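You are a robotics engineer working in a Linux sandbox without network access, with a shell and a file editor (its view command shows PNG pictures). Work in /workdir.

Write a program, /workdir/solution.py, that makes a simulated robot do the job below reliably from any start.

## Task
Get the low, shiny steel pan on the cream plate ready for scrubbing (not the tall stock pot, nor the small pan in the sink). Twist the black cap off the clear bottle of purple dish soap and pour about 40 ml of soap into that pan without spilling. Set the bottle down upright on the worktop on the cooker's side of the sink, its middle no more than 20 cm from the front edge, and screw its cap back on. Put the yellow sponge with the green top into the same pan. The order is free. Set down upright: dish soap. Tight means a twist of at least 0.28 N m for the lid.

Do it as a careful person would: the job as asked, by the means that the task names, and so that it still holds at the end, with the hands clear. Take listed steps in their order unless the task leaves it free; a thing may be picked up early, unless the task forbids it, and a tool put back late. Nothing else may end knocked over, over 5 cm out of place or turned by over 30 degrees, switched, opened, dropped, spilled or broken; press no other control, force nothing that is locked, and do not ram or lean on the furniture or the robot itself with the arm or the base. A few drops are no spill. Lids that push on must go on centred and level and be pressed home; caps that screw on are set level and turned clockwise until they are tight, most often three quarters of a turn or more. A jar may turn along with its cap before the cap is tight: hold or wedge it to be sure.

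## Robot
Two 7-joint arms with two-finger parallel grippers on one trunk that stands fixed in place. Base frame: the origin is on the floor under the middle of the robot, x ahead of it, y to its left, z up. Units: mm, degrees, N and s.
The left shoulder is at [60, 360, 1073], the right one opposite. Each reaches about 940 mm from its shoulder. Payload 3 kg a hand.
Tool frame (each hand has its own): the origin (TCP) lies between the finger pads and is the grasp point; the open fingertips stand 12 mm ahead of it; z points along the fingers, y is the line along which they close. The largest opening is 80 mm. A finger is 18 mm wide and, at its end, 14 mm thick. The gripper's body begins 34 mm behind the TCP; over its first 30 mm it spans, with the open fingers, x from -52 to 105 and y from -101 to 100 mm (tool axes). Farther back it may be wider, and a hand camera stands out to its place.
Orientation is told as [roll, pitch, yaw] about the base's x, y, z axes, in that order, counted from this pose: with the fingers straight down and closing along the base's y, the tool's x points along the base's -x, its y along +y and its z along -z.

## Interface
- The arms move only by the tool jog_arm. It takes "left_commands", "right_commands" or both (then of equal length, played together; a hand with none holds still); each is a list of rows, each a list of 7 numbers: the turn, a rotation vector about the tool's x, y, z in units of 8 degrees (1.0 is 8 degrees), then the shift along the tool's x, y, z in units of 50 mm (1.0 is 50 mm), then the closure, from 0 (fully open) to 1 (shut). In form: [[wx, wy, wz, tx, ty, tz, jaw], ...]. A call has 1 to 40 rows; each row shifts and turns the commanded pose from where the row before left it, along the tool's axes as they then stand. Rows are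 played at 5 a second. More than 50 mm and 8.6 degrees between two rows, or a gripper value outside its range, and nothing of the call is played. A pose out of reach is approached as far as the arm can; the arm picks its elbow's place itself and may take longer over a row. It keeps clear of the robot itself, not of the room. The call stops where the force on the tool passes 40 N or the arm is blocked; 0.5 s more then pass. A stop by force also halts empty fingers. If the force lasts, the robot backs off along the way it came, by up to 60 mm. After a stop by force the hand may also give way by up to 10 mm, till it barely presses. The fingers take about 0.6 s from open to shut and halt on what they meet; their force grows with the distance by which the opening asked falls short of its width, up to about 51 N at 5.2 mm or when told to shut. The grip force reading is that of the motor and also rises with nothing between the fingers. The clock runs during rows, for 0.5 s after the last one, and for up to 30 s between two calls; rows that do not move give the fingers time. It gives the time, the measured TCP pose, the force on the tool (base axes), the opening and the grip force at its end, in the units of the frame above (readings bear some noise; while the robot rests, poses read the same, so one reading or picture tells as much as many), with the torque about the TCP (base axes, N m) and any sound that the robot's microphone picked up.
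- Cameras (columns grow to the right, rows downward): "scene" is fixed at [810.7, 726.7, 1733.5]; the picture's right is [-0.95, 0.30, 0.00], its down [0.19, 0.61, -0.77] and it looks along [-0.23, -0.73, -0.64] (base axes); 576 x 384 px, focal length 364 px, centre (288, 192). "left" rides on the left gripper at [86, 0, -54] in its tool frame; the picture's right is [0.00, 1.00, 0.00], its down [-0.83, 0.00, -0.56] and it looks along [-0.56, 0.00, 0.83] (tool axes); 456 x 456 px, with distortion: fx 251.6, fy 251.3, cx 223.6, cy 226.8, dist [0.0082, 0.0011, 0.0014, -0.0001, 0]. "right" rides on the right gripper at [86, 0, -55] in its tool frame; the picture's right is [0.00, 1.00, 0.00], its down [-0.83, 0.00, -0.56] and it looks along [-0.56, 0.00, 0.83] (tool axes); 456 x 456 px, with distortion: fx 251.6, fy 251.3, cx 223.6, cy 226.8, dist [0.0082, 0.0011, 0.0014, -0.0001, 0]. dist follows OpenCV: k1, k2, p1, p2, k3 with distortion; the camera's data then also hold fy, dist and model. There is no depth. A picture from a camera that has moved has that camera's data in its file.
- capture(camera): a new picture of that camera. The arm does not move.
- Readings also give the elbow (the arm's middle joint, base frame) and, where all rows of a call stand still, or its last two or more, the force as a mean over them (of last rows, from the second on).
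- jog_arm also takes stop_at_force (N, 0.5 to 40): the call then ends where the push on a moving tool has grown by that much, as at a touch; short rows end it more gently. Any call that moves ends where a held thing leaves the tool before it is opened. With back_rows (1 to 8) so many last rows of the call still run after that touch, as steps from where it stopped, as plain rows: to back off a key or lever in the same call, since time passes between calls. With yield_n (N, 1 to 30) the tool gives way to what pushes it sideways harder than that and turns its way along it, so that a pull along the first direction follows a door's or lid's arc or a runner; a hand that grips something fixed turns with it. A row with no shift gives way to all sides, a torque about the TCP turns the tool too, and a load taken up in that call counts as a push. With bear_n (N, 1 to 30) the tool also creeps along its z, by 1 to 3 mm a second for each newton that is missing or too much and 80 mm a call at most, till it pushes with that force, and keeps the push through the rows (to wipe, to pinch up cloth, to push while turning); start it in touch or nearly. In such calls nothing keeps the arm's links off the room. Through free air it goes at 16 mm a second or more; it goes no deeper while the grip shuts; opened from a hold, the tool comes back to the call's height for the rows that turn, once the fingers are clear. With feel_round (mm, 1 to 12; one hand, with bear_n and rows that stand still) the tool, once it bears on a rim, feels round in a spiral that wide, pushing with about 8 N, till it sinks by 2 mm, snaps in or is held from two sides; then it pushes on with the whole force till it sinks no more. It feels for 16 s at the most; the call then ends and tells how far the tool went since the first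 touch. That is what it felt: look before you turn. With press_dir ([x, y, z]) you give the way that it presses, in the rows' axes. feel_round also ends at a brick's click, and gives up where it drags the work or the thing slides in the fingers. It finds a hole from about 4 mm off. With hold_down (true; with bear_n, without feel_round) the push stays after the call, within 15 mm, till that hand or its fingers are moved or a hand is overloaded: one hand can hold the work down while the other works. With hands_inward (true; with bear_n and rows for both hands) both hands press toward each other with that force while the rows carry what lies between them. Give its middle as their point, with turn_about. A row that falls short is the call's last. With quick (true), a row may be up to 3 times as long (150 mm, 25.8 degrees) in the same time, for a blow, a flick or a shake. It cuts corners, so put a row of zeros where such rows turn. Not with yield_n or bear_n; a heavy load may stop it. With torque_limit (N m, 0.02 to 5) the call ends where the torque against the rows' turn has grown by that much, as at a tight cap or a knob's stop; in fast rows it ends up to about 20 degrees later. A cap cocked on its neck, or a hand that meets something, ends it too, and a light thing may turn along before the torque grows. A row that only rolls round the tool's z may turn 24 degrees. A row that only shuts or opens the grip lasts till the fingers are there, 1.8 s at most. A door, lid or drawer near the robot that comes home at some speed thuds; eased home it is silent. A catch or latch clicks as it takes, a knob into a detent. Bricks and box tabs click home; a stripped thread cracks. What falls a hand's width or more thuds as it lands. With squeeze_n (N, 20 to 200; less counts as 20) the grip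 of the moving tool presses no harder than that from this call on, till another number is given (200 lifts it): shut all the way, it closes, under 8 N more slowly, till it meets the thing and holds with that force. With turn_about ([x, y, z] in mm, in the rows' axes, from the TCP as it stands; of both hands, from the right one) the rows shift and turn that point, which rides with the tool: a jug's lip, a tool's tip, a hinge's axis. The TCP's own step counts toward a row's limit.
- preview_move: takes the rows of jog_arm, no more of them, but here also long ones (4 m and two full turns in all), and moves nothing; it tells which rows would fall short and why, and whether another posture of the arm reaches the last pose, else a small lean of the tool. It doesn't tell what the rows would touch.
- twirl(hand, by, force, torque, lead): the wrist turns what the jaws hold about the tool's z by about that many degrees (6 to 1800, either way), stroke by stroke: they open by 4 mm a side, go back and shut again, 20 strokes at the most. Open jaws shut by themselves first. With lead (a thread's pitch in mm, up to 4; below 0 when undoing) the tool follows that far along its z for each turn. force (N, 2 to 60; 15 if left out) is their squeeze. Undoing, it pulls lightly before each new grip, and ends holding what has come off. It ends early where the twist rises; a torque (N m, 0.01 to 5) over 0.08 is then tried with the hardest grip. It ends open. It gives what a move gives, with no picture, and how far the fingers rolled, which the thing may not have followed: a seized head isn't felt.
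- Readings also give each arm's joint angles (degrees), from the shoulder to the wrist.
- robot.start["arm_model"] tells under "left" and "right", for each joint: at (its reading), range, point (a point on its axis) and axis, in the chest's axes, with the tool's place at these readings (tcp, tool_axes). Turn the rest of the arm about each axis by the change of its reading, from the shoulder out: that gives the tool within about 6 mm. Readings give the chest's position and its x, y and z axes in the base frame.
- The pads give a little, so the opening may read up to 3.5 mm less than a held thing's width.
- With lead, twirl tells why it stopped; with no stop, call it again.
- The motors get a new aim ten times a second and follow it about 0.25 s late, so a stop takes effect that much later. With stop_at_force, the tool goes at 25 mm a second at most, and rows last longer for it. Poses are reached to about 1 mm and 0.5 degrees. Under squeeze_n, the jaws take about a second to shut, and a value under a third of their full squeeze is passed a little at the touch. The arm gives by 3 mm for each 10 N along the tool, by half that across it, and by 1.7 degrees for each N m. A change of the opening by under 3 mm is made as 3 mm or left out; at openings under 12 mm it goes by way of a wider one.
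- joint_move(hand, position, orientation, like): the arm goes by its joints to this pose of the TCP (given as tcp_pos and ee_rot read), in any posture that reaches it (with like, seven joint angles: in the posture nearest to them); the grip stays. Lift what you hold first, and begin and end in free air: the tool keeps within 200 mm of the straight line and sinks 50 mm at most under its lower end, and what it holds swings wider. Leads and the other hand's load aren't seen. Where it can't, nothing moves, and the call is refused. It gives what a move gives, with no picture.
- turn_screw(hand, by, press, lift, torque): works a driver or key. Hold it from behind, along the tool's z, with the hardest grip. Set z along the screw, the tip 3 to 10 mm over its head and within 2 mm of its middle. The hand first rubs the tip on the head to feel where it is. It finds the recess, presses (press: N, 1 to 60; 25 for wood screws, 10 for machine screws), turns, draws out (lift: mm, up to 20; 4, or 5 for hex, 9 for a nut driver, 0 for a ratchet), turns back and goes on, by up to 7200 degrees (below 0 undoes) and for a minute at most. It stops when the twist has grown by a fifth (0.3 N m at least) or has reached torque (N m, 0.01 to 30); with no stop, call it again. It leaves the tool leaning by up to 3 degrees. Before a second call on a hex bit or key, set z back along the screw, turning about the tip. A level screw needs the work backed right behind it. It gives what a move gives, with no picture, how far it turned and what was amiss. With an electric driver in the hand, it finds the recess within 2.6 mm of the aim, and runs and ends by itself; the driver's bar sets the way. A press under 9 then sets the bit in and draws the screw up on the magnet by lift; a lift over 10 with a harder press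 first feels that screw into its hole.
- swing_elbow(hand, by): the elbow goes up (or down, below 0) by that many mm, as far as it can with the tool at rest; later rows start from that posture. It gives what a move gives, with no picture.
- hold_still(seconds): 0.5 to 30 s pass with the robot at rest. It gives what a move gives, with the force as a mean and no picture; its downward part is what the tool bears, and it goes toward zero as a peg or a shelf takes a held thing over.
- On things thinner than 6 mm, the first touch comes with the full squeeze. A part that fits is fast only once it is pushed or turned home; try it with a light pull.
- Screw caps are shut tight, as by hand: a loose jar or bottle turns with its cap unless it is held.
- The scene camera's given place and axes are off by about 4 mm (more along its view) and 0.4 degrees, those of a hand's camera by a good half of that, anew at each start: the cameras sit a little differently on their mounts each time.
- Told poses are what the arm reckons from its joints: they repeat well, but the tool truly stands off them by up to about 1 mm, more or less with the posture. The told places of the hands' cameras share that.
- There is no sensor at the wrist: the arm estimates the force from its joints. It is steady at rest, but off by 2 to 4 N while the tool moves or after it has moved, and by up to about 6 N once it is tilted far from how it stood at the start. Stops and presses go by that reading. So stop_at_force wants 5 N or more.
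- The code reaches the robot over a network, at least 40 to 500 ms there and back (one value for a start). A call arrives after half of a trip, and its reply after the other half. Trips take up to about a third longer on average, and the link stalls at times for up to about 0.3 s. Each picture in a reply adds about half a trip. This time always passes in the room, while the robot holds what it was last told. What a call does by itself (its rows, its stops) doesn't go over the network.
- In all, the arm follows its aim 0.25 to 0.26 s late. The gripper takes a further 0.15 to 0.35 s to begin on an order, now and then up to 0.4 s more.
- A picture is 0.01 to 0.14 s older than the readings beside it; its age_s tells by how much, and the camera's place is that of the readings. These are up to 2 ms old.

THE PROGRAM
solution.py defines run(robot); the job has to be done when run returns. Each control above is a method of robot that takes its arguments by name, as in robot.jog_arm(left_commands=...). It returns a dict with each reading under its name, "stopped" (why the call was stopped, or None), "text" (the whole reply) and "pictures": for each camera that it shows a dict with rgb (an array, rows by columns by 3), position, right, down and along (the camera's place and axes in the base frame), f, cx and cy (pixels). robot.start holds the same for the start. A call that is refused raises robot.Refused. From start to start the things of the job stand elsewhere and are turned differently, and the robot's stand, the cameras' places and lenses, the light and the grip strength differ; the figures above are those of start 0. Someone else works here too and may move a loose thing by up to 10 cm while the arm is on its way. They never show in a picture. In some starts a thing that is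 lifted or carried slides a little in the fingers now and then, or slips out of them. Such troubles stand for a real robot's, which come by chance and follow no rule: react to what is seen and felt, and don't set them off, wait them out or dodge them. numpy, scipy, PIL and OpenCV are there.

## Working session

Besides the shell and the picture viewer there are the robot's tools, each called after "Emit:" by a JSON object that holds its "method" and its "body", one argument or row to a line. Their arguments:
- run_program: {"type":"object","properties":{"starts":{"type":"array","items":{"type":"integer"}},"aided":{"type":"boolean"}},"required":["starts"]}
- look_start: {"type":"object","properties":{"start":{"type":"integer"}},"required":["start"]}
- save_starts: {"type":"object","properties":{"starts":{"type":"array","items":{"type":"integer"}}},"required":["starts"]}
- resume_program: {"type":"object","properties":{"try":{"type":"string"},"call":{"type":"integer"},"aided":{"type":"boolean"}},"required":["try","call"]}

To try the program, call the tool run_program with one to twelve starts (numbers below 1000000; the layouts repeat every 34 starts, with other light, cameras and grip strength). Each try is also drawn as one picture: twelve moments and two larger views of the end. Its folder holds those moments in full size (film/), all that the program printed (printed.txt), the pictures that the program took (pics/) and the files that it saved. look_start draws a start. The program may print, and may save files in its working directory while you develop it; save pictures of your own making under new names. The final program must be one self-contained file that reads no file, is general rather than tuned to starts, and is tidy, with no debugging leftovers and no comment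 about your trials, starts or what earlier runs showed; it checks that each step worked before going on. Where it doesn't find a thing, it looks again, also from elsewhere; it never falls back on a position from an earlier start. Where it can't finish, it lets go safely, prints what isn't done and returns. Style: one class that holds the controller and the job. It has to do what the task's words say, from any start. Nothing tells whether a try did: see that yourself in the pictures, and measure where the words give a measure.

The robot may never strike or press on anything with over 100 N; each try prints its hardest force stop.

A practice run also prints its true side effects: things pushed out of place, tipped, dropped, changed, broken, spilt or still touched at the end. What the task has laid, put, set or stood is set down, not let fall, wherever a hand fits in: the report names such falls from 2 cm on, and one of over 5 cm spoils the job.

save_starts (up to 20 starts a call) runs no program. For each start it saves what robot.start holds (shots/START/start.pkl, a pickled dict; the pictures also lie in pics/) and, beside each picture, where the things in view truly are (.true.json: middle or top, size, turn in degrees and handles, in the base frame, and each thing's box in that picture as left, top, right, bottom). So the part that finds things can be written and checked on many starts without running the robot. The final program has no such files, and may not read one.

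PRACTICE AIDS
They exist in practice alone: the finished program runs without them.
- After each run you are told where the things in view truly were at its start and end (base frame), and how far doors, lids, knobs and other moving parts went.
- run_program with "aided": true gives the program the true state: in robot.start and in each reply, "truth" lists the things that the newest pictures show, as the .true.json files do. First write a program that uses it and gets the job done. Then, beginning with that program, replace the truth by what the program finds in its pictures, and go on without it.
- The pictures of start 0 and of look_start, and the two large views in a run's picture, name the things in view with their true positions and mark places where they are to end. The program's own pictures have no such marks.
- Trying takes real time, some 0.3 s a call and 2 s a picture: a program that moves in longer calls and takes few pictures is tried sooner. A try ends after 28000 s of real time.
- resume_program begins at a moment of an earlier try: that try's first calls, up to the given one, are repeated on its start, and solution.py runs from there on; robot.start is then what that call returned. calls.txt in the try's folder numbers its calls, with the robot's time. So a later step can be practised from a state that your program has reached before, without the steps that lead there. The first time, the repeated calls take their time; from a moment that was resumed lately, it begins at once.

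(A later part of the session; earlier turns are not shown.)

```bash
cd /workdir; ls; ls dev runs; wc -l dev/*.py; cat dev/main.py
```

```text
dev
pics
runs
shots
solution.py
start0
dev:
base.py
c.png
common.py
crop.py
e1.py
e2.py
e3.py
e4.py
e5.py
e6.py
e7.py
hook.py
jbase.py
kin.py
m1.png
m2.png
main.py
mk.sh
mont.py
pv.py
r.py
t1.py
t2.py
t3.py
t4.py
t5.py
t6.py
t7.py
tab.py
v.py
vis.py
x1.py

runs:
003_start34
004_start34
005_start34
006_start34
007_start102
007_start136
007_start170
007_start68
008_start1
008_start2
008_start3
008_start34
008_start4
008_start5
009_start1
009_start14
009_start2
009_start3
009_start34
009_start4
009_start5
009_start8
010_start1
011_start1
   55 dev/base.py
   26 dev/common.py
   12 dev/crop.py
   29 dev/e1.py
   12 dev/e2.py
   18 dev/e3.py
   16 dev/e4.py
   18 dev/e5.py
   53 dev/e6.py
   56 dev/e7.py
   36 dev/hook.py
   24 dev/jbase.py
   55 dev/kin.py
  711 dev/main.py
   13 dev/mont.py
   13 dev/pv.py
   11 dev/r.py
   20 dev/t1.py
   38 dev/t2.py
   12 dev/t3.py
   13 dev/t4.py
   25 dev/t5.py
   24 dev/t6.py
   33 dev/t7.py
   10 dev/tab.py
   41 dev/v.py
  124 dev/vis.py
   13 dev/x1.py
 1511 total
"""Get the steel pan ready for scrubbing: dose dish soap, recap the bottle, lay the sponge in.

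The right hand carries the bottle by its cap to a spot beside the sink and works the cap.
The left hand holds the bottle from the side, pours, and at the end fetches the sponge.
Things are found by fitting their outlines to the hand cameras' pictures.
Units are mm, degrees, N, s and ml, in the base frame.
"""
import warnings

import cv2
import numpy as np
from scipy.ndimage import gaussian_filter1d, map_coordinates
from scipy.optimize import minimize
from scipy.spatial.transform import Rotation

UP = np.array([0.0, 0.0, 1.0])
FINGERS_DOWN = np.diag([-1.0, 1.0, -1.0])
ROLL_SENSE = {"left": -1, "right": 1}       # how a roll about the tool's z turns the last joint
LEFT_SHOULDER = np.array([60.0, 360.0, 0.0])

WORKTOP = 900.0
SEARCH_AREA = (330, 1100, -560, 640)        # x from, x to, y from, y to
PAN_FLOOR, PAN_RIM = WORKTOP + 18, WORKTOP + 101
PAN_RADIUS = 99.0

BOTTLE_HALF_AXES = (48.7, 29.6)             # of the oval cavity
BOTTLE_WIDTH = 59.0                         # as the jaws read it
COLLAR, CAP_MIDDLE, MOUTH = 270.0, 289.0, 303.0     # heights above the bottle's foot
CAP_RADIUS = 17.0
BOTTLE_YAW = -75.0                          # of its long axis, which the left hand comes along
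CAP_YAW = BOTTLE_YAW + 90
GRIP_HEIGHT, GRIP_SETBACK = 148.0, 17.0     # left TCP above the foot and short of the axis
THREAD_LEAD, CAP_TORQUE = 4.0, 0.42

DOSE = 40.0
ML_PER_MM = np.pi * BOTTLE_HALF_AXES[0] * BOTTLE_HALF_AXES[1] / 1000
PUDDLE_DEPTH = 3.1                          # the soap spreads on steel at this thickness
BRIM_LEVELS, BRIM_TILTS = (24, 41, 51.5, 75), (98, 96, 94, 90)  # tilt at which a fill runs out


def heading(yaw):
    return np.array([np.cos(np.radians(yaw)), np.sin(np.radians(yaw)), 0.0])


def turn(axis, angle):
    return Rotation.from_rotvec(np.multiply(axis, angle), degrees=True).as_matrix()


def hand_axes(yaw, lean=0.0, roll=0.0):
    """Fingers down and leaning toward the heading yaw, the camera on the other side; then rolled."""
    return turn(UP, yaw) @ turn([0, 1, 0], -lean) @ FINGERS_DOWN @ turn(UP, roll)


def wrap(angle, period=360):
    return (angle + period / 2) % period - period / 2


def at_height(point, z):
    return np.array([point[0], point[1], z], float)


def oval(centre, a, b=None, yaw=0.0):
    t = np.linspace(0, 2 * np.pi, 40, endpoint=False)[:, None]
    return centre + a * np.cos(t) * heading(yaw) + (b or a) * np.sin(t) * heading(yaw + 90)


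def project(pic, points):
    rays = np.asarray(points, float) - pic["position"]
    depth = np.maximum(rays @ pic["along"], 1e-3)
    x, y = rays @ pic["right"] / depth, rays @ pic["down"] / depth
    k1, k2, p1, p2, k3 = pic.get("dist", (0, 0, 0, 0, 0))
    r2 = np.minimum(x * x + y * y, 4)
    gain = 1 + r2 * (k1 + r2 * (k2 + r2 * k3))
    u = x * gain + 2 * p1 * x * y + p2 * (r2 + 2 * x * x)
    v = y * gain + 2 * p2 * x * y + p1 * (r2 + 2 * y * y)
    return np.stack([pic["f"] * u + pic["cx"], pic.get("fy", pic["f"]) * v + pic["cy"]], -1)


def sample(image, pixels):
    return map_coordinates(image, [pixels[..., 1], pixels[..., 0]], order=1, mode="nearest")


def plan_view(pic, channel, z, area, step=2.0):
    """A channel redrawn on the level plane at height z, where it is in view, and the grid."""
    x, y = np.meshgrid(np.arange(*area[:2], step), np.arange(*area[2:], step), indexing="ij")
    pixels = project(pic, np.dstack([x, y, np.full_like(x, z)]))
    seen = ((pixels > 1) & (pixels < np.array(pic[channel].shape[::-1]) - 2)).all(-1)
    return sample(pic[channel], pixels), seen, x, y


def square(centre, half):
    return centre[0] - half, centre[0] + half, centre[1] - half, centre[1] + half


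def outline(pic, points, count=90):
    """Evenly spaced pixels, with outward normals, round the picture of a convex body."""
    hull = cv2.convexHull(project(pic, points).astype(np.float32))[:, 0].astype(float)
    edges = np.roll(hull, -1, 0) - hull
    lengths = np.hypot(*edges.T) + 1e-9
    ends = np.cumsum(lengths)
    marks = (np.arange(count) + 0.5) / count * ends[-1]
    i = np.searchsorted(ends, marks)
    along = edges[i] / lengths[i, None]
    return hull[i] + along * (marks - ends[i] + lengths[i])[:, None], along[:, ::-1] * [1, -1]


def contrast(image, pixels, normals, scale, reach=1.0):
    """How much higher the image is just inside an outline than outside, from -1 to 1."""
    rise = sample(image, pixels - reach * normals) - sample(image, pixels + reach * normals)
    return np.tanh(rise / scale)


def climb(score, seeds, steps, keep=3):
    """The highest score reached from the best few seeds: (parameters, score)."""
    fits = [minimize(lambda x: -score(x), seed, method="Nelder-Mead",
                     options={"initial_simplex": np.vstack([seed, seed + np.diag(steps)]),
                              "xatol": 0.03, "fatol": 1e-3})
            for seed in sorted(np.array(seeds, float), key=score)[-keep:]]
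    best = min(fits, key=lambda fit: fit.fun)
    return best.x, -best.fun


def grid(half, step):
    marks = np.arange(-half, half + step / 2, step)
    return [np.array([x, y]) for x in marks for y in marks]


class SoapJob:
    """The controller of both arms, the finders and the steps of the job."""

    def __init__(self, robot):
        self.robot = robot
        self.state = robot.start
        self.jaw = {"left": 0.0, "right": 0.0}
        self.mount_error = {"left": np.zeros(3), "right": np.zeros(3)}
        self.calibrated = False
        self.pan = self.spot = self.sponge = self.bottle = None
        self.collar_bias = np.zeros(3)
        self.side_axes = np.column_stack([-UP, np.cross(heading(BOTTLE_YAW), -UP), heading(BOTTLE_YAW)])
        self.grip_opening = BOTTLE_WIDTH
        self.to_do = ["set the bottle beside the sink", "take the cap off", "pour the soap",
                      "screw the cap on", "put the sponge in the pan"]

    # ---------------------------------------------------------------- controller

    def call(self, control, **arguments):
        reply = getattr(self.robot, control)(**arguments)
        if "left_tcp_pos" in reply:
            self.state = reply
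        return reply

    def note(self, *words):
        pass

    def pose(self, hand):
        axes = Rotation.from_euler("xyz", self.state[hand + "_ee_rot"], degrees=True).as_matrix()
        return np.array(self.state[hand + "_tcp_pos"], float), axes @ FINGERS_DOWN

    def opening(self, hand):
        return self.state[hand + "_opening"]

    def play(self, hand, rows, **options):
        """Play rows of six numbers with the present grip; returns why it stopped, or None."""
        rows = [[*map(float, row), self.jaw[hand]] for row in rows]
        for first in range(0, len(rows), 40):
            reply = self.call("jog_arm", **{hand + "_commands": rows[first:first + 40]}, **options)
            if reply["stopped"]:
                return reply["stopped"]
        return None

    def move(self, hand, *waypoints, step=35.0, **options):
        """Go straight through (place, axes) waypoints, rolling the way that the wrist has room."""
        place, axes = self.pose(hand)
        wrist, sense = self.state[hand + "_joint angles"][6], ROLL_SENSE[hand]
        rows = []
        for goal, goal_axes in waypoints:
            normal = np.cross(axes[:, 2], goal_axes[:, 2])
            swing = np.degrees(np.arctan2(np.linalg.norm(normal), axes[:, 2] @ goal_axes[:, 2]))
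            normal /= np.linalg.norm(normal) + 1e-12
            rest = (turn(normal, swing) @ axes).T @ goal_axes
            roll = np.degrees(np.arctan2(rest[1, 0], rest[0, 0]))
            roll = sense * (wrap(wrist + sense * roll + 45) - 45 - wrist)
            wrist += sense * roll
            count = int(max(np.linalg.norm(goal - place) / step, np.hypot(swing, roll) / 7.5)) + 1
            start_axes = axes
            for share in np.arange(1, count + 1) / count:
                next_axes = turn(normal, swing * share) @ start_axes @ turn(UP, roll * share)
                twist = Rotation.from_matrix(axes.T @ next_axes).as_rotvec(degrees=True)
                rows.append([*twist / 8, *axes.T @ (goal - place) / count / 50])
                axes = next_axes
            place = goal
        return self.play(hand, rows, **options)

    def reach(self, hand, *waypoints, **options):
        """A move through free air that has to arrive."""
        stopped = self.move(hand, *waypoints, **options)
        if np.linalg.norm(self.pose(hand)[0] - waypoints[-1][0]) > 10:
            raise RuntimeError(f"the {hand} hand did not arrive ({stopped or 'out of reach'})")

    def shift(self, hand, offset, **options):
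        place, axes = self.pose(hand)
        return self.move(hand, (place + offset, axes), **options)

    def change_posture(self, hand, place, axes, like):
        with warnings.catch_warnings():
            warnings.simplefilter("ignore")     # Euler angles of a level hand are not unique
            angles = Rotation.from_matrix(axes @ FINGERS_DOWN).as_euler("xyz", degrees=True)
        self.call("joint_move", hand=hand, position=place.tolist(), orientation=angles.tolist(),
                  like=[float(angle) for angle in like])

    def grip(self, hand, closure, **options):
        self.jaw[hand] = float(closure)
        self.play(hand, [[0] * 6], **options)
        return self.opening(hand)

    def look(self, hand):
        return self.develop(hand, self.call("capture", camera=hand)["pictures"][hand])

    def develop(self, hand, raw):
        """A picture with its colour channels, and its camera's place put right."""
        pic = dict(raw, **{key: np.array(raw[key], float) for key in ("position", "right", "down", "along")})
        pic["position"] -= self.pose(hand)[1] @ self.mount_error[hand]
        red, green, blue = cv2.split(cv2.GaussianBlur(np.float32(raw["rgb"]), (0, 0), 0.7))
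        grey = (red + green + blue) / 3
        pic["light"] = np.log(grey + 12)
        pic["purple"] = (0.3 * red + 0.7 * blue - green) / (grey + 60)
        pic["green"] = (green - np.maximum(red, blue)) / (grey + 20)
        pic["yellow"] = (np.minimum(red, green) - blue) / (grey + 20)
        return pic

    def search(self, name, finder, pics, hand):
        """Run a finder on the given pictures, then on new ones from several places."""
        side = 1 if hand == "left" else -1
        places = [(470, 190, 0), (540, 250, -25), (420, 120, 20), (500, 330, -45)]
        found = finder(pics)
        while found is None and places:
            x, y, yaw = places.pop(0)
            place, axes = self.pose(hand)
            self.move(hand, (at_height(place, max(place[2], 1300)), axes),
                      (np.array([x, side * y, 1360.0]), hand_axes(side * yaw)))
            found = finder([self.look(hand)])
        if found is None:
            raise RuntimeError(f"the {name} is nowhere to be seen")
        return found

    # ---------------------------------------------------------------- finders

    def find_pan(self, pics, area=SEARCH_AREA):
        """The pan's axis, from the one circle of its rim's size at its rim's height."""
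        dx, dy = np.meshgrid(*[np.arange(-120.0, 121, 2)] * 2, indexing="ij")
        radius = np.hypot(dx, dy) + 1e-6
        rim = np.exp(-(radius - PAN_RADIUS) ** 2 / 8) - 0.6 * np.exp(-(radius - PAN_RADIUS - 10) ** 2 / 8)
        rim /= np.maximum(rim, 0).sum() * len(pics)
        votes = 0
        for pic in pics:
            light, seen, x, y = plan_view(pic, "light", PAN_RIM, area)
            slopes = np.gradient(light)
            weight = seen / (np.hypot(*slopes) + 0.06)
            for slope, outward in zip(slopes, (dx / radius, dy / radius)):
                votes = votes + cv2.filter2D(slope * weight, -1, rim * outward, borderType=cv2.BORDER_CONSTANT)
        best = np.unravel_index(votes.argmax(), votes.shape)
        self.note("pan", x[best], y[best], votes[best])
        return np.array([x[best], y[best], PAN_FLOOR]) if votes[best] > 0.26 else None

    def find_spot(self, pics):
        """Where the bottle is to stand, from the worktop's front edge and the sink's near side."""
        def edge(area, axis):
            total = weight = 0
            for pic in pics:
                light, seen, _, _ = plan_view(pic, "light", WORKTOP, area)
                total = total + (np.clip(np.gradient(light, axis=axis), -0.15, 0.15) * seen).sum(1 - axis)
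                weight = weight + seen.sum(1 - axis)
            profile = gaussian_filter1d(total / (weight + 30), 2)
            return area[2 * axis] + 2 * profile.argmax(), profile.max()

        x, y, _ = self.pan
        front, front_strength = edge((x - 520, x - 150, y - 500, y + 300), 0)
        sink, sink_strength = edge((front + 120, front + 400, y - 600, y - 170), 1)
        self.note("edges", front, front_strength, sink, sink_strength)
        if min(front_strength, sink_strength) < 0.045:
            return None
        return np.array([front + 95, sink + 85, WORKTOP])

    @staticmethod
    def soap_outlines(pic, foot, yaw, level):
        """The outlines of all the soap in the upright bottle and of its surface."""
        floor = foot + 4 * UP
        surface = oval(floor + np.clip(level, 10, 100) * UP, *BOTTLE_HALF_AXES, yaw)
        bottom = oval(floor, *np.multiply(BOTTLE_HALF_AXES, 0.965), yaw)
        return outline(pic, np.vstack([surface, bottom])), outline(pic, surface)

    def find_soap(self, pics, area=SEARCH_AREA, peaks=3):
        """The bottle's foot and yaw, from the purple soap in it."""
        def score(fit):
            total = 0
            for pic in pics:
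                whole, surface = self.soap_outlines(pic, at_height(fit, WORKTOP), *fit[2:])
                total += contrast(pic["purple"], *whole, 0.1).mean()
                total += np.abs(contrast(pic["purple"], *surface, 0.1)).mean() / 2
            return total / len(pics) / 1.5
< truncated lines 397-511 >
... is made at two yaws of the hand, which shows how the camera sits."""
        for _ in range(5):
            foot, yaw = self.bottle
            across = CAP_YAW + wrap(yaw - BOTTLE_YAW, 180)
            views = []
            for aside in [0] if self.calibrated else [60 if across < CAP_YAW else -60, 0]:
                pic, cap = self.look_at_cap(foot, across + aside)
                if cap is None:
                    break
                views.append((self.pose("right")[1], cap))
                foot = at_height(cap, WORKTOP)
            if cap is not None and not self.calibrated:
                matrix = np.vstack([np.hstack([np.eye(3, 2), axes]) for axes, _ in views])
                seen = np.concatenate([middle - (WORKTOP + CAP_MIDDLE) * UP for _, middle in views])
                fit = np.linalg.lstsq(matrix, seen, rcond=None)[0]
                self.note("mount", fit, matrix @ fit - seen)
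                self.calibrated = np.linalg.norm(fit[2:]) < 12
                if self.calibrated:
                    foot, self.mount_error["right"] = at_height(fit, WORKTOP), fit[2:]
            soap = self.find_soap([pic], square(foot, 40), 1) if cap is not None else None
            if soap and self.calibrated and np.linalg.norm(soap[0] - foot) < 20:
                self.bottle = foot, soap[1]
                return
            self.shift("right", 90 * UP)
            self.bottle = self.search("bottle", self.find_soap, [self.look("right")], "right")
        raise RuntimeError("the bottle's cap could not be made out")

    def place_bottle(self):
        """Carry the bottle by its cap to its spot and turn it for the left hand."""
        for _ in range(5):
            self.sight_bottle()
            foot, yaw = self.bottle
            askew = wrap(yaw - BOTTLE_YAW, 180)
            if np.linalg.norm(foot - self.spot) < 15 and abs(askew) < 4:
                return
            axes = hand_axes(CAP_YAW + askew)
            self.move("right", (foot + (CAP_MIDDLE + 42) * UP, axes))
            blocked = self.move("right", (foot + CAP_MIDDLE * UP, axes), step=10, stop_at_force=8)
            if not blocked and abs(self.grip("right", 1) - 2 * CAP_RADIUS) < 4:
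                carried = (CAP_MIDDLE + 15) * UP
                if not self.move("right", (foot + carried, axes), (self.spot + carried, hand_axes(CAP_YAW)), step=15):
                    self.move("right", (self.spot + CAP_MIDDLE * UP, hand_axes(CAP_YAW)), step=4, stop_at_force=6)
                place, axes = self.pose("right")
                self.bottle = at_height(place, WORKTOP), np.degrees(np.arctan2(axes[1, 1], axes[0, 1]))
            self.grip("right", 0)
            self.move("right", (at_height(self.pose("right")[0], WORKTOP + CAP_MIDDLE + 42), self.pose("right")[1]))
        raise RuntimeError("the bottle would not stand at its spot")

    def side_pose(self, foot, back=0.0, up=0.0):
        """The left hand's pose at the bottle's waist, or drawn back and up from it."""
        return foot + (GRIP_HEIGHT + up) * UP - (GRIP_SETBACK + back) * heading(BOTTLE_YAW), self.side_axes

    def clasp(self):
        """Slide the open left hand round the bottle and shut it; tells whether it has it."""
        blocked = self.move("left", self.side_pose(self.bottle[0]), step=8, stop_at_force=8)
        self.grip_opening = self.opening("left") if blocked else self.grip("left", 1)
        return abs(self.grip_opening - BOTTLE_WIDTH) < 2.5

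    def hold_bottle(self):
        """Stand the bottle at its spot and take it from the side with the left hand."""
        for _ in range(4):
            self.place_bottle()
            foot = self.bottle[0]
            self.change_posture("left", *self.side_pose(foot, 105, 80), like=[22, 15, 12, 125, 128, 55, -150])
            self.reach("left", self.side_pose(foot, 75, 10), step=25)
            cap = self.find_cap(self.look("right"), foot)
            if cap is not None and np.linalg.norm((cap - foot)[:2]) < 4:
                self.move("left", self.side_pose(foot, 25), step=20)
                if self.clasp():
                    return
            self.leave_bottle()
        raise RuntimeError("the left hand could not take the bottle")

    def leave_bottle(self):
        self.grip("left", 0)
        place, axes = self.pose("left")
        back = place - 90 * heading(BOTTLE_YAW) + 10 * UP
        self.reach("left", (back, axes), (back - 30 * heading(BOTTLE_YAW) + 110 * UP, axes), step=25)

    def over_neck(self):
        """Hold the cap over the open neck and take a picture."""
        self.reach("right", (self.bottle[0] + (CAP_MIDDLE + 47) * UP, hand_axes(CAP_YAW)))
        return self.look("right")

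    def unscrew(self):
        _, cap = self.look_at_cap(self.bottle[0], CAP_YAW)
        if cap is None:
            raise RuntimeError("the cap is not where the held bottle should have it")
        self.bottle = at_height(cap, WORKTOP), BOTTLE_YAW
        self.grip("right", 0.3)
        self.move("right", (self.bottle[0] + (CAP_MIDDLE + 2) * UP, hand_axes(CAP_YAW)), step=10, stop_at_force=8)
        for _ in range(3):
            stopped = self.call("twirl", hand="right", by=-720, lead=-THREAD_LEAD, force=45)["stopped"]
            if "come off" in (stopped or ""):
                break
        else:
            raise RuntimeError("the cap would not come off")
        self.jaw["right"] = 1.0
        self.shift("right", 36 * UP, step=8)
        collar = self.find_collar(self.over_neck(), self.bottle[0])
        if collar is None or not self.has_cap():
            raise RuntimeError("the cap is not off the neck and in the hand")
        self.collar_bias = collar - self.bottle[0]

    def has_cap(self):
        return self.jaw["right"] == 1 and abs(self.opening("right") - 2 * CAP_RADIUS) < 5

    def sight_neck(self):
        """Look again where the open bottle stands; returns the picture."""
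        for aside in (0, 15, -15):
            foot = self.bottle[0] + aside * heading(CAP_YAW)
            self.reach("right", (foot + (CAP_MIDDLE + 47) * UP, hand_axes(CAP_YAW)))
            pic = self.look("right")
            collar = self.find_collar(pic, self.bottle[0])
            if collar is not None:
                self.bottle = collar, BOTTLE_YAW
                return pic
        raise RuntimeError("the bottle's neck could not be made out")

    def screw_on(self):
        """Seat the cap on the neck, turn it tight and see that it has gone all the way down."""
        for attempt in range(4):
            held = self.find_held_cap(self.sight_neck())
            if held is None or not self.has_cap():
                raise RuntimeError("the cap is no longer in the hand")
            (along, _, deep), pitch = held
            axes = hand_axes(CAP_YAW) @ turn([0, 1, 0], -pitch * (abs(pitch) > 3))
            closed = self.bottle[0] + CAP_MIDDLE * UP - axes @ [along, 0, deep]
            self.move("right", (closed + 40 * UP, axes))
            self.move("right", (closed - 2 * UP, axes), step=3, stop_at_force=6)
            proud = self.pose("right")[0][2] - closed[2]
            self.note("proud", proud)
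            if proud < 13:
                break
            self.move("right", (closed + 47 * UP, axes), step=10)
        else:
            raise RuntimeError("the cap would not go onto the neck")
        for _ in range(3):
            stopped = self.call("twirl", hand="right", by=720, lead=THREAD_LEAD, force=30, torque=CAP_TORQUE)["stopped"]
            if "twist" in (stopped or ""):
                break
        self.grip("right", 0)
        self.shift("right", 42 * UP, step=15)
        _, cap = self.look_at_cap(self.bottle[0], CAP_YAW)
        if "twist" not in (stopped or "") or cap is None or cap[2] > WORKTOP + CAP_MIDDLE + 2.5:
            raise RuntimeError("the cap is not tight")

    # ---------------------------------------------------------------- pouring

    def right_aside(self):
        return self.spot + [20, -160, CAP_MIDDLE + 50], hand_axes(CAP_YAW + 15)

    def measure_level(self):
        """Bring the right camera down beside the standing bottle and read the soap's depth."""
        foot = self.bottle[0]
        view, axes = foot + [-25, -150, 118], hand_axes(75, 45)
        self.reach("right", self.right_aside(), (view + [0, -15, 110], axes), (view, axes))
        level = self.find_level(self.look("right"), foot)
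        self.reach("right", (view + [0, -15, 110], axes), self.right_aside())
        return level

    def pour_pose(self, tilt):
        """The left hand's pose that has the mouth over the pan once the bottle lies level."""
        foot = self.pan - (MOUTH - GRIP_HEIGHT + 10) * heading(CAP_YAW)
        place, axes = self.side_pose(at_height(foot, WORKTOP), up=np.interp(tilt, [45, 85], [44, 27]))
        return place, turn(heading(BOTTLE_YAW), -tilt) @ axes

    def pour(self, amount, level):
        """Tip the bottle in small steps until the puddle has grown by that amount."""
        watch, watch_axes = self.pan + [-32, -170, 202], hand_axes(65, 55, 150)
        way_in = watch + [-70, -60, 90], watch_axes
        foot = self.bottle[0]
        self.move("left", self.side_pose(foot, up=44), step=12)
        self.reach("left", self.pour_pose(0), step=20)
        self.reach("right", way_in, (watch, watch_axes))
        pic = self.look("right")
        self.find_pan([pic], square(self.pan, 240))
        before = poured = self.puddle_volume(pic)
        tilt = np.interp(level, BRIM_LEVELS, BRIM_TILTS)
        self.move("left", *[self.pour_pose(angle) for angle in (45, 85, tilt - 3)])
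        self.play("left", [[0, 0, -0.3 / 8, 0, 0, 0]] * 10)
        time = self.state["time_s"]
        for _ in range(40):
            self.call("hold_still", seconds=0.5)
            earlier, poured = poured, self.puddle_volume(self.look("right"))
            flow, time = max(poured - earlier, 0) / (self.state["time_s"] - time), self.state["time_s"]
            missing = before + amount - poured
            self.note("pour", time, tilt, self.state["left_ee_rot"][1], round(poured, 1), round(flow, 2))
            if missing < flow * 1.0 + 0.5 or tilt > 101:
                break
            if flow * 4 < missing:
                step = np.clip((missing - 4 * flow) / 100, 0.1, 0.25)
                tilt += step
                self.play("left", [[0, 0, -step / 8, 0, 0, 0]])
        self.move("left", self.pour_pose(80))
        self.call("hold_still", seconds=2)
        self.move("left", self.pour_pose(45), self.pour_pose(0))
        poured = self.puddle_volume(self.look("right")) - before
        self.reach("right", way_in, self.right_aside())
        self.reach("left", self.side_pose(foot, up=44), step=20)
        self.move("left", self.side_pose(foot, up=10), step=12)
        self.move("left", self.side_pose(foot, up=-0.5), step=3, stop_at_force=8)
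        return poured

    def dose(self):
        first = level = self.measure_level()
        if first is None:
            raise RuntimeError("the soap's level could not be read")
        poured = 0.0
        for _ in range(3):
            puddle = self.pour(DOSE - poured, level)
            self.grip("left", 0.1)
            self.sight_neck()
            level = self.measure_level()
            if not self.clasp():
                raise RuntimeError("the left hand could not take the bottle again")
            poured = (first - level) * ML_PER_MM
            self.note("POURED", poured, puddle)
            if poured > DOSE - 6:
                break
        print(f"Poured {poured:.0f} ml.")

    # ---------------------------------------------------------------- the sponge

    def sponge_grasp(self):
        """The pose at the end of the sponge that lies away from the bottle."""
        top, yaw = self.sponge
        if heading(yaw) @ (top - self.spot) > 0:
            yaw += 180
        return top - 30 * heading(yaw) - 5 * UP, hand_axes(yaw)

    def pick_sponge(self):
        for _ in range(5):
            place, axes = self.sponge_grasp()
            self.reach("left", (at_height(place, WORKTOP + 170), axes), (place + 65 * UP, axes))
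            found = self.find_sponge([self.look("left")])
            if found is None:
                self.shift("left", 170 * UP)
                self.sponge = self.search("sponge", self.find_sponge, [self.look("left")], "left")
                continue
            moved, self.sponge = np.linalg.norm(found[0] - self.sponge[0]), found
            if moved > 15:
                continue
            self.sponge = found
            place, axes = self.sponge_grasp()
            self.move("left", (place + 40 * UP, axes))
            if not self.move("left", (place, axes), step=10, stop_at_force=8):
                self.grip("left", 1, squeeze_n=20)
                self.shift("left", 40 * UP, step=15)
                self.look("left")
                if self.opening("left") > 10:
                    return
            self.grip("left", 0)
            self.shift("left", 65 * UP)
        raise RuntimeError("the sponge could not be picked up")

    def lay_sponge(self):
        """Lower the sponge into the pan, slanting, since the hand's body is wider than the pan."""
        outward = self.pan - LEFT_SHOULDER
        yaw = np.degrees(np.arctan2(outward[1], outward[0]))
        lean = np.interp(np.linalg.norm(outward[:2]), [870, 915], [27, 35])
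        axes = hand_axes(yaw, lean, 180)
        clear = PAN_RIM + 85
        before, inside = at_height(self.pan - 250 * heading(yaw), clear), self.pan - 12 * heading(yaw)
        top = self.sponge[0]
        self.change_posture("left", at_height(top + [0, 60, 0], WORKTOP + 230), hand_axes(-30), like=[15, 0, 10, 120, 0, 60, 0])
        self.pick_sponge()
        place, held_axes = self.pose("left")
        self.reach("left", (at_height(place, clear), held_axes), (before, hand_axes(yaw, 0, 180)), (at_height(inside, clear), axes))
        self.move("left", (at_height(inside, PAN_RIM + 25), axes), step=15)
        self.move("left", (at_height(inside, PAN_RIM - 18), axes), step=3, stop_at_force=6)
        self.look("left")
        self.grip("left", 0.12)
        self.reach("left", (at_height(inside, clear), axes), step=20)
        self.look("left")
        self.reach("left", (before + 120 * UP, axes))

    # ---------------------------------------------------------------- the job

    def work(self):
        self.survey()
        for step in (self.hold_bottle, self.unscrew, self.dose, self.screw_on):
            step()
            self.to_do.pop(0)
        self.leave_bottle()
        self.reach("right", (self.bottle[0] + [0, 0, CAP_MIDDLE + 90], hand_axes(CAP_YAW)),
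                   (self.bottle[0] + [-100, -170, CAP_MIDDLE + 140], hand_axes(CAP_YAW)))
        self.lay_sponge()
        self.to_do.pop(0)


def run(robot):
    job = SoapJob(robot)
    try:
        job.work()
    except (RuntimeError, robot.Refused) as trouble:
        print(f"Stopped: {trouble}. Not done: {', '.join(job.to_do)}.")
```

```bash
cd /workdir; cat dev/hook.py; cat dev/mk.sh; cat dev/x1.py
```

```text
# ---- dev only
import re as _re, traceback as _tb
np.set_printoptions(precision=2,suppress=True,linewidth=200)
_log=open('log.txt','w')
def _p(*a): _log.write(' '.join(f'{x:.2f}' if isinstance(x,(float,np.floating)) else str(x) for x in a)+'\n');_log.flush()
class Dev(SoapJob):
    n=0;k=0;truth={};prev={}
    def note(s,*a): _p('      ',*a)
    def call(s,c,**k):
        import sys
        f=sys._getframe(1)
        while f.f_code.co_name in('play','move','reach','shift','grip','look','change_posture'): f=f.f_back
        r=SoapJob.call(s,c,**k);s.n+=1
        for t in r.get('truth') or []: s.truth[t['name']]=t
        h=k.get('hand') or k.get('camera') or ('right' if 'right_commands' in k else 'left');st=s.state
        heard=_re.findall(r'heard: (.*)',r['text'])
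        if c=='capture':
            s.k+=1;_p(f'[{s.n}] {f.f_code.co_name} capture {h} #{s.k}')
            import pickle;pickle.dump(dict(pic=dict(r['pictures'][h]),truth=dict(s.truth),last={a:b for a,b in st.items() if a not in('pictures','truth','text')},mount=s.mount_error[h],pan=s.pan,bottle=s.bottle),open(f'c{s.k:03d}_{h}_{f.f_code.co_name}.pkl','wb'))
        elif c!='hold_still': _p(f"[{s.n}] {f.f_code.co_name} {c} {h[0]} t={st['time_s']} p={st[h+'_tcp_pos']} r={st[h+'_ee_rot']} F={st[h+'_force']} o={st[h+'_opening']} q={np.round(st[h+'_joint angles']).astype(int)}",'!! '+str(r['stopped'])[:80] if r['stopped'] else '','HEARD '+str(heard) if heard else '')
        if c=='twirl': _p('      ',_re.findall(r'(fingers rolled.*|strokes.*)',r['text']))
        if c=='capture' or r['stopped']:
            for n,t in s.truth.items():
                v=(t.get('centre'),t.get('yaw'),t.get('tilt'))
                if v!=s.prev.get(n): s.prev[n]=v;_p('          truth',n,*v)
        return r
_Job=SoapJob
def run(robot):
    job=Dev(robot)
    try: job.work()
    except Exception as e:
        _p(_tb.format_exc());print('FAILED',repr(e)[:300],job.to_do)
        if hasattr(job,'give_up') and isinstance(e,(RuntimeError,robot.Refused)): job.give_up()
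    print('t',job.state['time_s'],'calls',job.n,'pics',job.k)
#!/bin/sh
cd /workdir/dev; cat main.py hook.py $1 > ../solution.py; python -c "import ast;ast.parse(open('../solution.py').read())"
def run(robot):
    j=Dev(robot);j.pan=np.array([840,84,918.]);j.jaw={'left':1.,'right':1.};j.mount_error['right']=np.array([-1.65,-2.97,3.58])
    def poll(n):
        for i in range(n):
            r=j.call('capture',camera='right');p=r['pictures']['right']
            _p('   V',r['taken'],p.get('age_s'),j.puddle_volume(j.develop('right',p)))
        return r
    r=poll(10);_p(r['text'],list(r['pictures']['right']))
    j.play('left',[[0,0,-.5/8,0,0,0]]);poll(6)
    j.play('left',[[0,0,5/8,0,0,0]]);poll(8)
    j.play('left',[[0,0,-1/8,0,0,0]]*5);poll(8)
    j.play('left',[[0,0,-.5/8,0,0,0]]);poll(6)
    j.play('left',[[0,0,5/8,0,0,0]]);poll(8)
```

```bash
cd /workdir; sed -n 290,415p dev/main.py
```

```text
        return outline(pic, np.vstack([surface, bottom])), outline(pic, surface)

    def find_soap(self, pics, area=SEARCH_AREA, peaks=3):
        """The bottle's foot and yaw, from the purple soap in it."""
        def score(fit):
            total = 0
            for pic in pics:
                whole, surface = self.soap_outlines(pic, at_height(fit, WORKTOP), *fit[2:])
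                total += contrast(pic["purple"], *whole, 0.1).mean()
                total += np.abs(contrast(pic["purple"], *surface, 0.1)).mean() / 2
            return total / len(pics) / 1.5

        blobs, seeds = 0, []
        for pic in pics:
            purple, seen, x, y = plan_view(pic, "purple", WORKTOP + 30, area, 4.0)
            blobs = blobs + seen * (cv2.GaussianBlur(purple, (0, 0), 4) - cv2.GaussianBlur(purple, (0, 0), 14))
        for _ in range(peaks):
            peak = np.unravel_index(blobs.argmax(), blobs.shape)
            seeds += [[x[peak] + dx, y[peak] + dy, yaw, 50] for dx, dy in grid(24, 8) for yaw in range(0, 180, 30)]
            blobs[np.hypot(x - x[peak], y - y[peak]) < 70] = -1
        fit, quality = climb(score, seeds, [3, 3, 8, 4], keep=8)
        self.note("soap", fit, quality)
        return (at_height(fit, WORKTOP), fit[2]) if quality > 0.33 else None

    def find_level(self, pic, foot):
        """The depth of the soap in the standing bottle, from a low side view."""
        def score(fit):
            whole, surface = self.soap_outlines(pic, foot + fit[0] * pic["right"] + fit[1] * UP, BOTTLE_YAW, fit[2])
            near = surface[1][:, 1] < -0.5
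            return (contrast(pic["purple"], *whole, 0.4).mean()
                    + contrast(pic["light"], *surface, 0.4)[near].mean() / 2)

        seeds = [[*offset, level] for offset in grid(6, 3) for level in range(16, 80, 2)]
        fit, quality = climb(score, seeds, [1, 1, 1], keep=5)
        self.note("level", fit, quality)
        return fit[2] if quality > 0.25 else None

    @staticmethod
    def cap_score(pic, middle, axes=np.eye(3)):
        """How well a black cylinder with a sheen on its top fits there."""
        rim = oval(np.zeros(3), CAP_RADIUS)
        top, bottom = middle + (rim + 16.5 * UP) @ axes.T, middle + (rim - 17 * UP) @ axes.T
        top_pixel, bottom_pixel = project(pic, [top.mean(0), bottom.mean(0)])
        downward = (bottom_pixel - top_pixel) / np.linalg.norm(bottom_pixel - top_pixel)
        whole, face = outline(pic, np.vstack([top, bottom])), outline(pic, top, 50)
        outer = contrast(pic["light"], *whole, 0.4, 1.3)
        wall = (whole[0] - top_pixel) @ downward > 0
        inner = contrast(pic["light"], *face, 0.4, 1.3)[face[1] @ downward > 0.2]
        return (inner.mean() - outer[wall].mean() + np.abs(outer[~wall]).mean() / 2) / 2.5

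    def find_cap(self, pic, foot):
        """The middle of the cap on a bottle that stands about there."""
        seeds = [foot + [*offset, CAP_MIDDLE + dz] for offset in grid(24, 2) for dz in (-3, 3)]
        middle, quality = climb(lambda fit: self.cap_score(pic, fit), seeds, [1, 1, 2], keep=6)
        self.note("cap", middle, quality)
        return middle if quality > 0.45 and abs(middle[2] - WORKTOP - CAP_MIDDLE) < 12 else None

    def find_held_cap(self, pic):
        """The cap's offset from the right TCP in the tool's axes, and its pitch between the pads."""
        place, axes = self.pose("right")
        seeds = [[x, 0, z, pitch] for x, z in grid(12, 3) for pitch in range(-20, 21, 10)]
        fit, quality = climb(lambda f: self.cap_score(pic, place + axes @ f[:3], axes @ turn([0, 1, 0], 180 + f[3])),
                             seeds, [1, 1, 1, 2], keep=5)
        self.note("held cap", fit, quality)
        return (fit[:3], fit[3]) if quality > 0.45 else None

    def find_collar(self, pic, foot):
        """The foot of the open bottle, from the dark ring under its neck."""
        def score(xy):
            pixels, normals = outline(pic, oval(at_height(xy, WORKTOP + COLLAR), 15.0))
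            sides = np.minimum(*[sample(pic["light"], pixels + reach * normals) for reach in (-4, 4)])
            return np.tanh((sides - sample(pic["light"], pixels)) / 0.4).mean()

        xy, quality = climb(score, [foot[:2] + offset for offset in grid(27, 1.5)], [1, 1])
        self.note("collar", xy, quality)
        return at_height(xy, WORKTOP) - self.collar_bias if quality > 0.35 else None

    def find_sponge(self, pics, area=SEARCH_AREA):
        """The middle of the sponge's top and the yaw of its long side."""
        found = []
        for pic in pics:
            green, seen, x, y = plan_view(pic, "green", WORKTOP + 30, area)
            count, labels = cv2.connectedComponents(np.uint8((green > 0.15) & seen))
            for label in np.flatnonzero(np.bincount(labels.ravel(), minlength=count)[1:] > 700) + 1:
                cells = np.column_stack([x[labels == label], y[labels == label]])
                middle, (length, width), yaw = cv2.minAreaRect(np.float32(cells))
                if length < width:
                    length, width, yaw = width, length, yaw + 90
                misfit = abs(length - 90) + abs(width - 60) + abs(4 * len(cells) - 5400) / 100
                found.append((misfit, middle, yaw))
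        self.note("sponge", sorted(found)[:2])
        if not found or min(found)[0] > 25:
            return None
        _, middle, yaw = min(found)
        return at_height(middle, WORKTOP + 32), yaw

    def puddle_volume(self, pic):
        """The soap on the pan's floor, from its area."""
        purple, seen, x, y = plan_view(pic, "purple", PAN_FLOOR + 2, square(self.pan, 100), 1.0)
        wet = (purple > 0.25) & seen & (np.hypot(x - self.pan[0], y - self.pan[1]) < 84)
        count, labels = cv2.connectedComponents(np.uint8(wet))
        area = np.bincount(labels.ravel())[1:].max() if count > 1 else 0
        return area * PUDDLE_DEPTH / 1000

    # ---------------------------------------------------------------- the bottle and its cap

    def survey(self):
        pics = [self.develop(hand, self.state["pictures"][hand]) for hand in ("left", "right")]
        self.pan = self.search("pan", self.find_pan, pics, "left")
        self.spot = self.search("worktop's edge", self.find_spot, pics, "right")
        self.sponge = self.search("sponge", self.find_sponge, pics, "left")
        self.bottle = self.search("bottle", self.find_soap, pics, "right")
        self.reach("left", (np.array([430.0, 280.0, 1330.0]), hand_axes(0)))

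    def look_at_cap(self, foot, yaw):
        """Hover just over the cap; returns the picture and the cap's middle, or None for it."""
        hover, axes = foot + (CAP_MIDDLE + 42) * UP, hand_axes(yaw)
        far = np.linalg.norm((hover - self.pose("right")[0])[:2]) > 40
        self.reach("right", *[(hover + 40 * UP, axes)] * int(far), (hover, axes))
        pic = self.look("right")
        return pic, self.find_cap(pic, foot)

    def sight_bottle(self):
        """Find the capped bottle exactly and leave the right hand over it, across its long axis.

        The first sighting is made at two yaws of the hand, which shows how the camera sits."""
```

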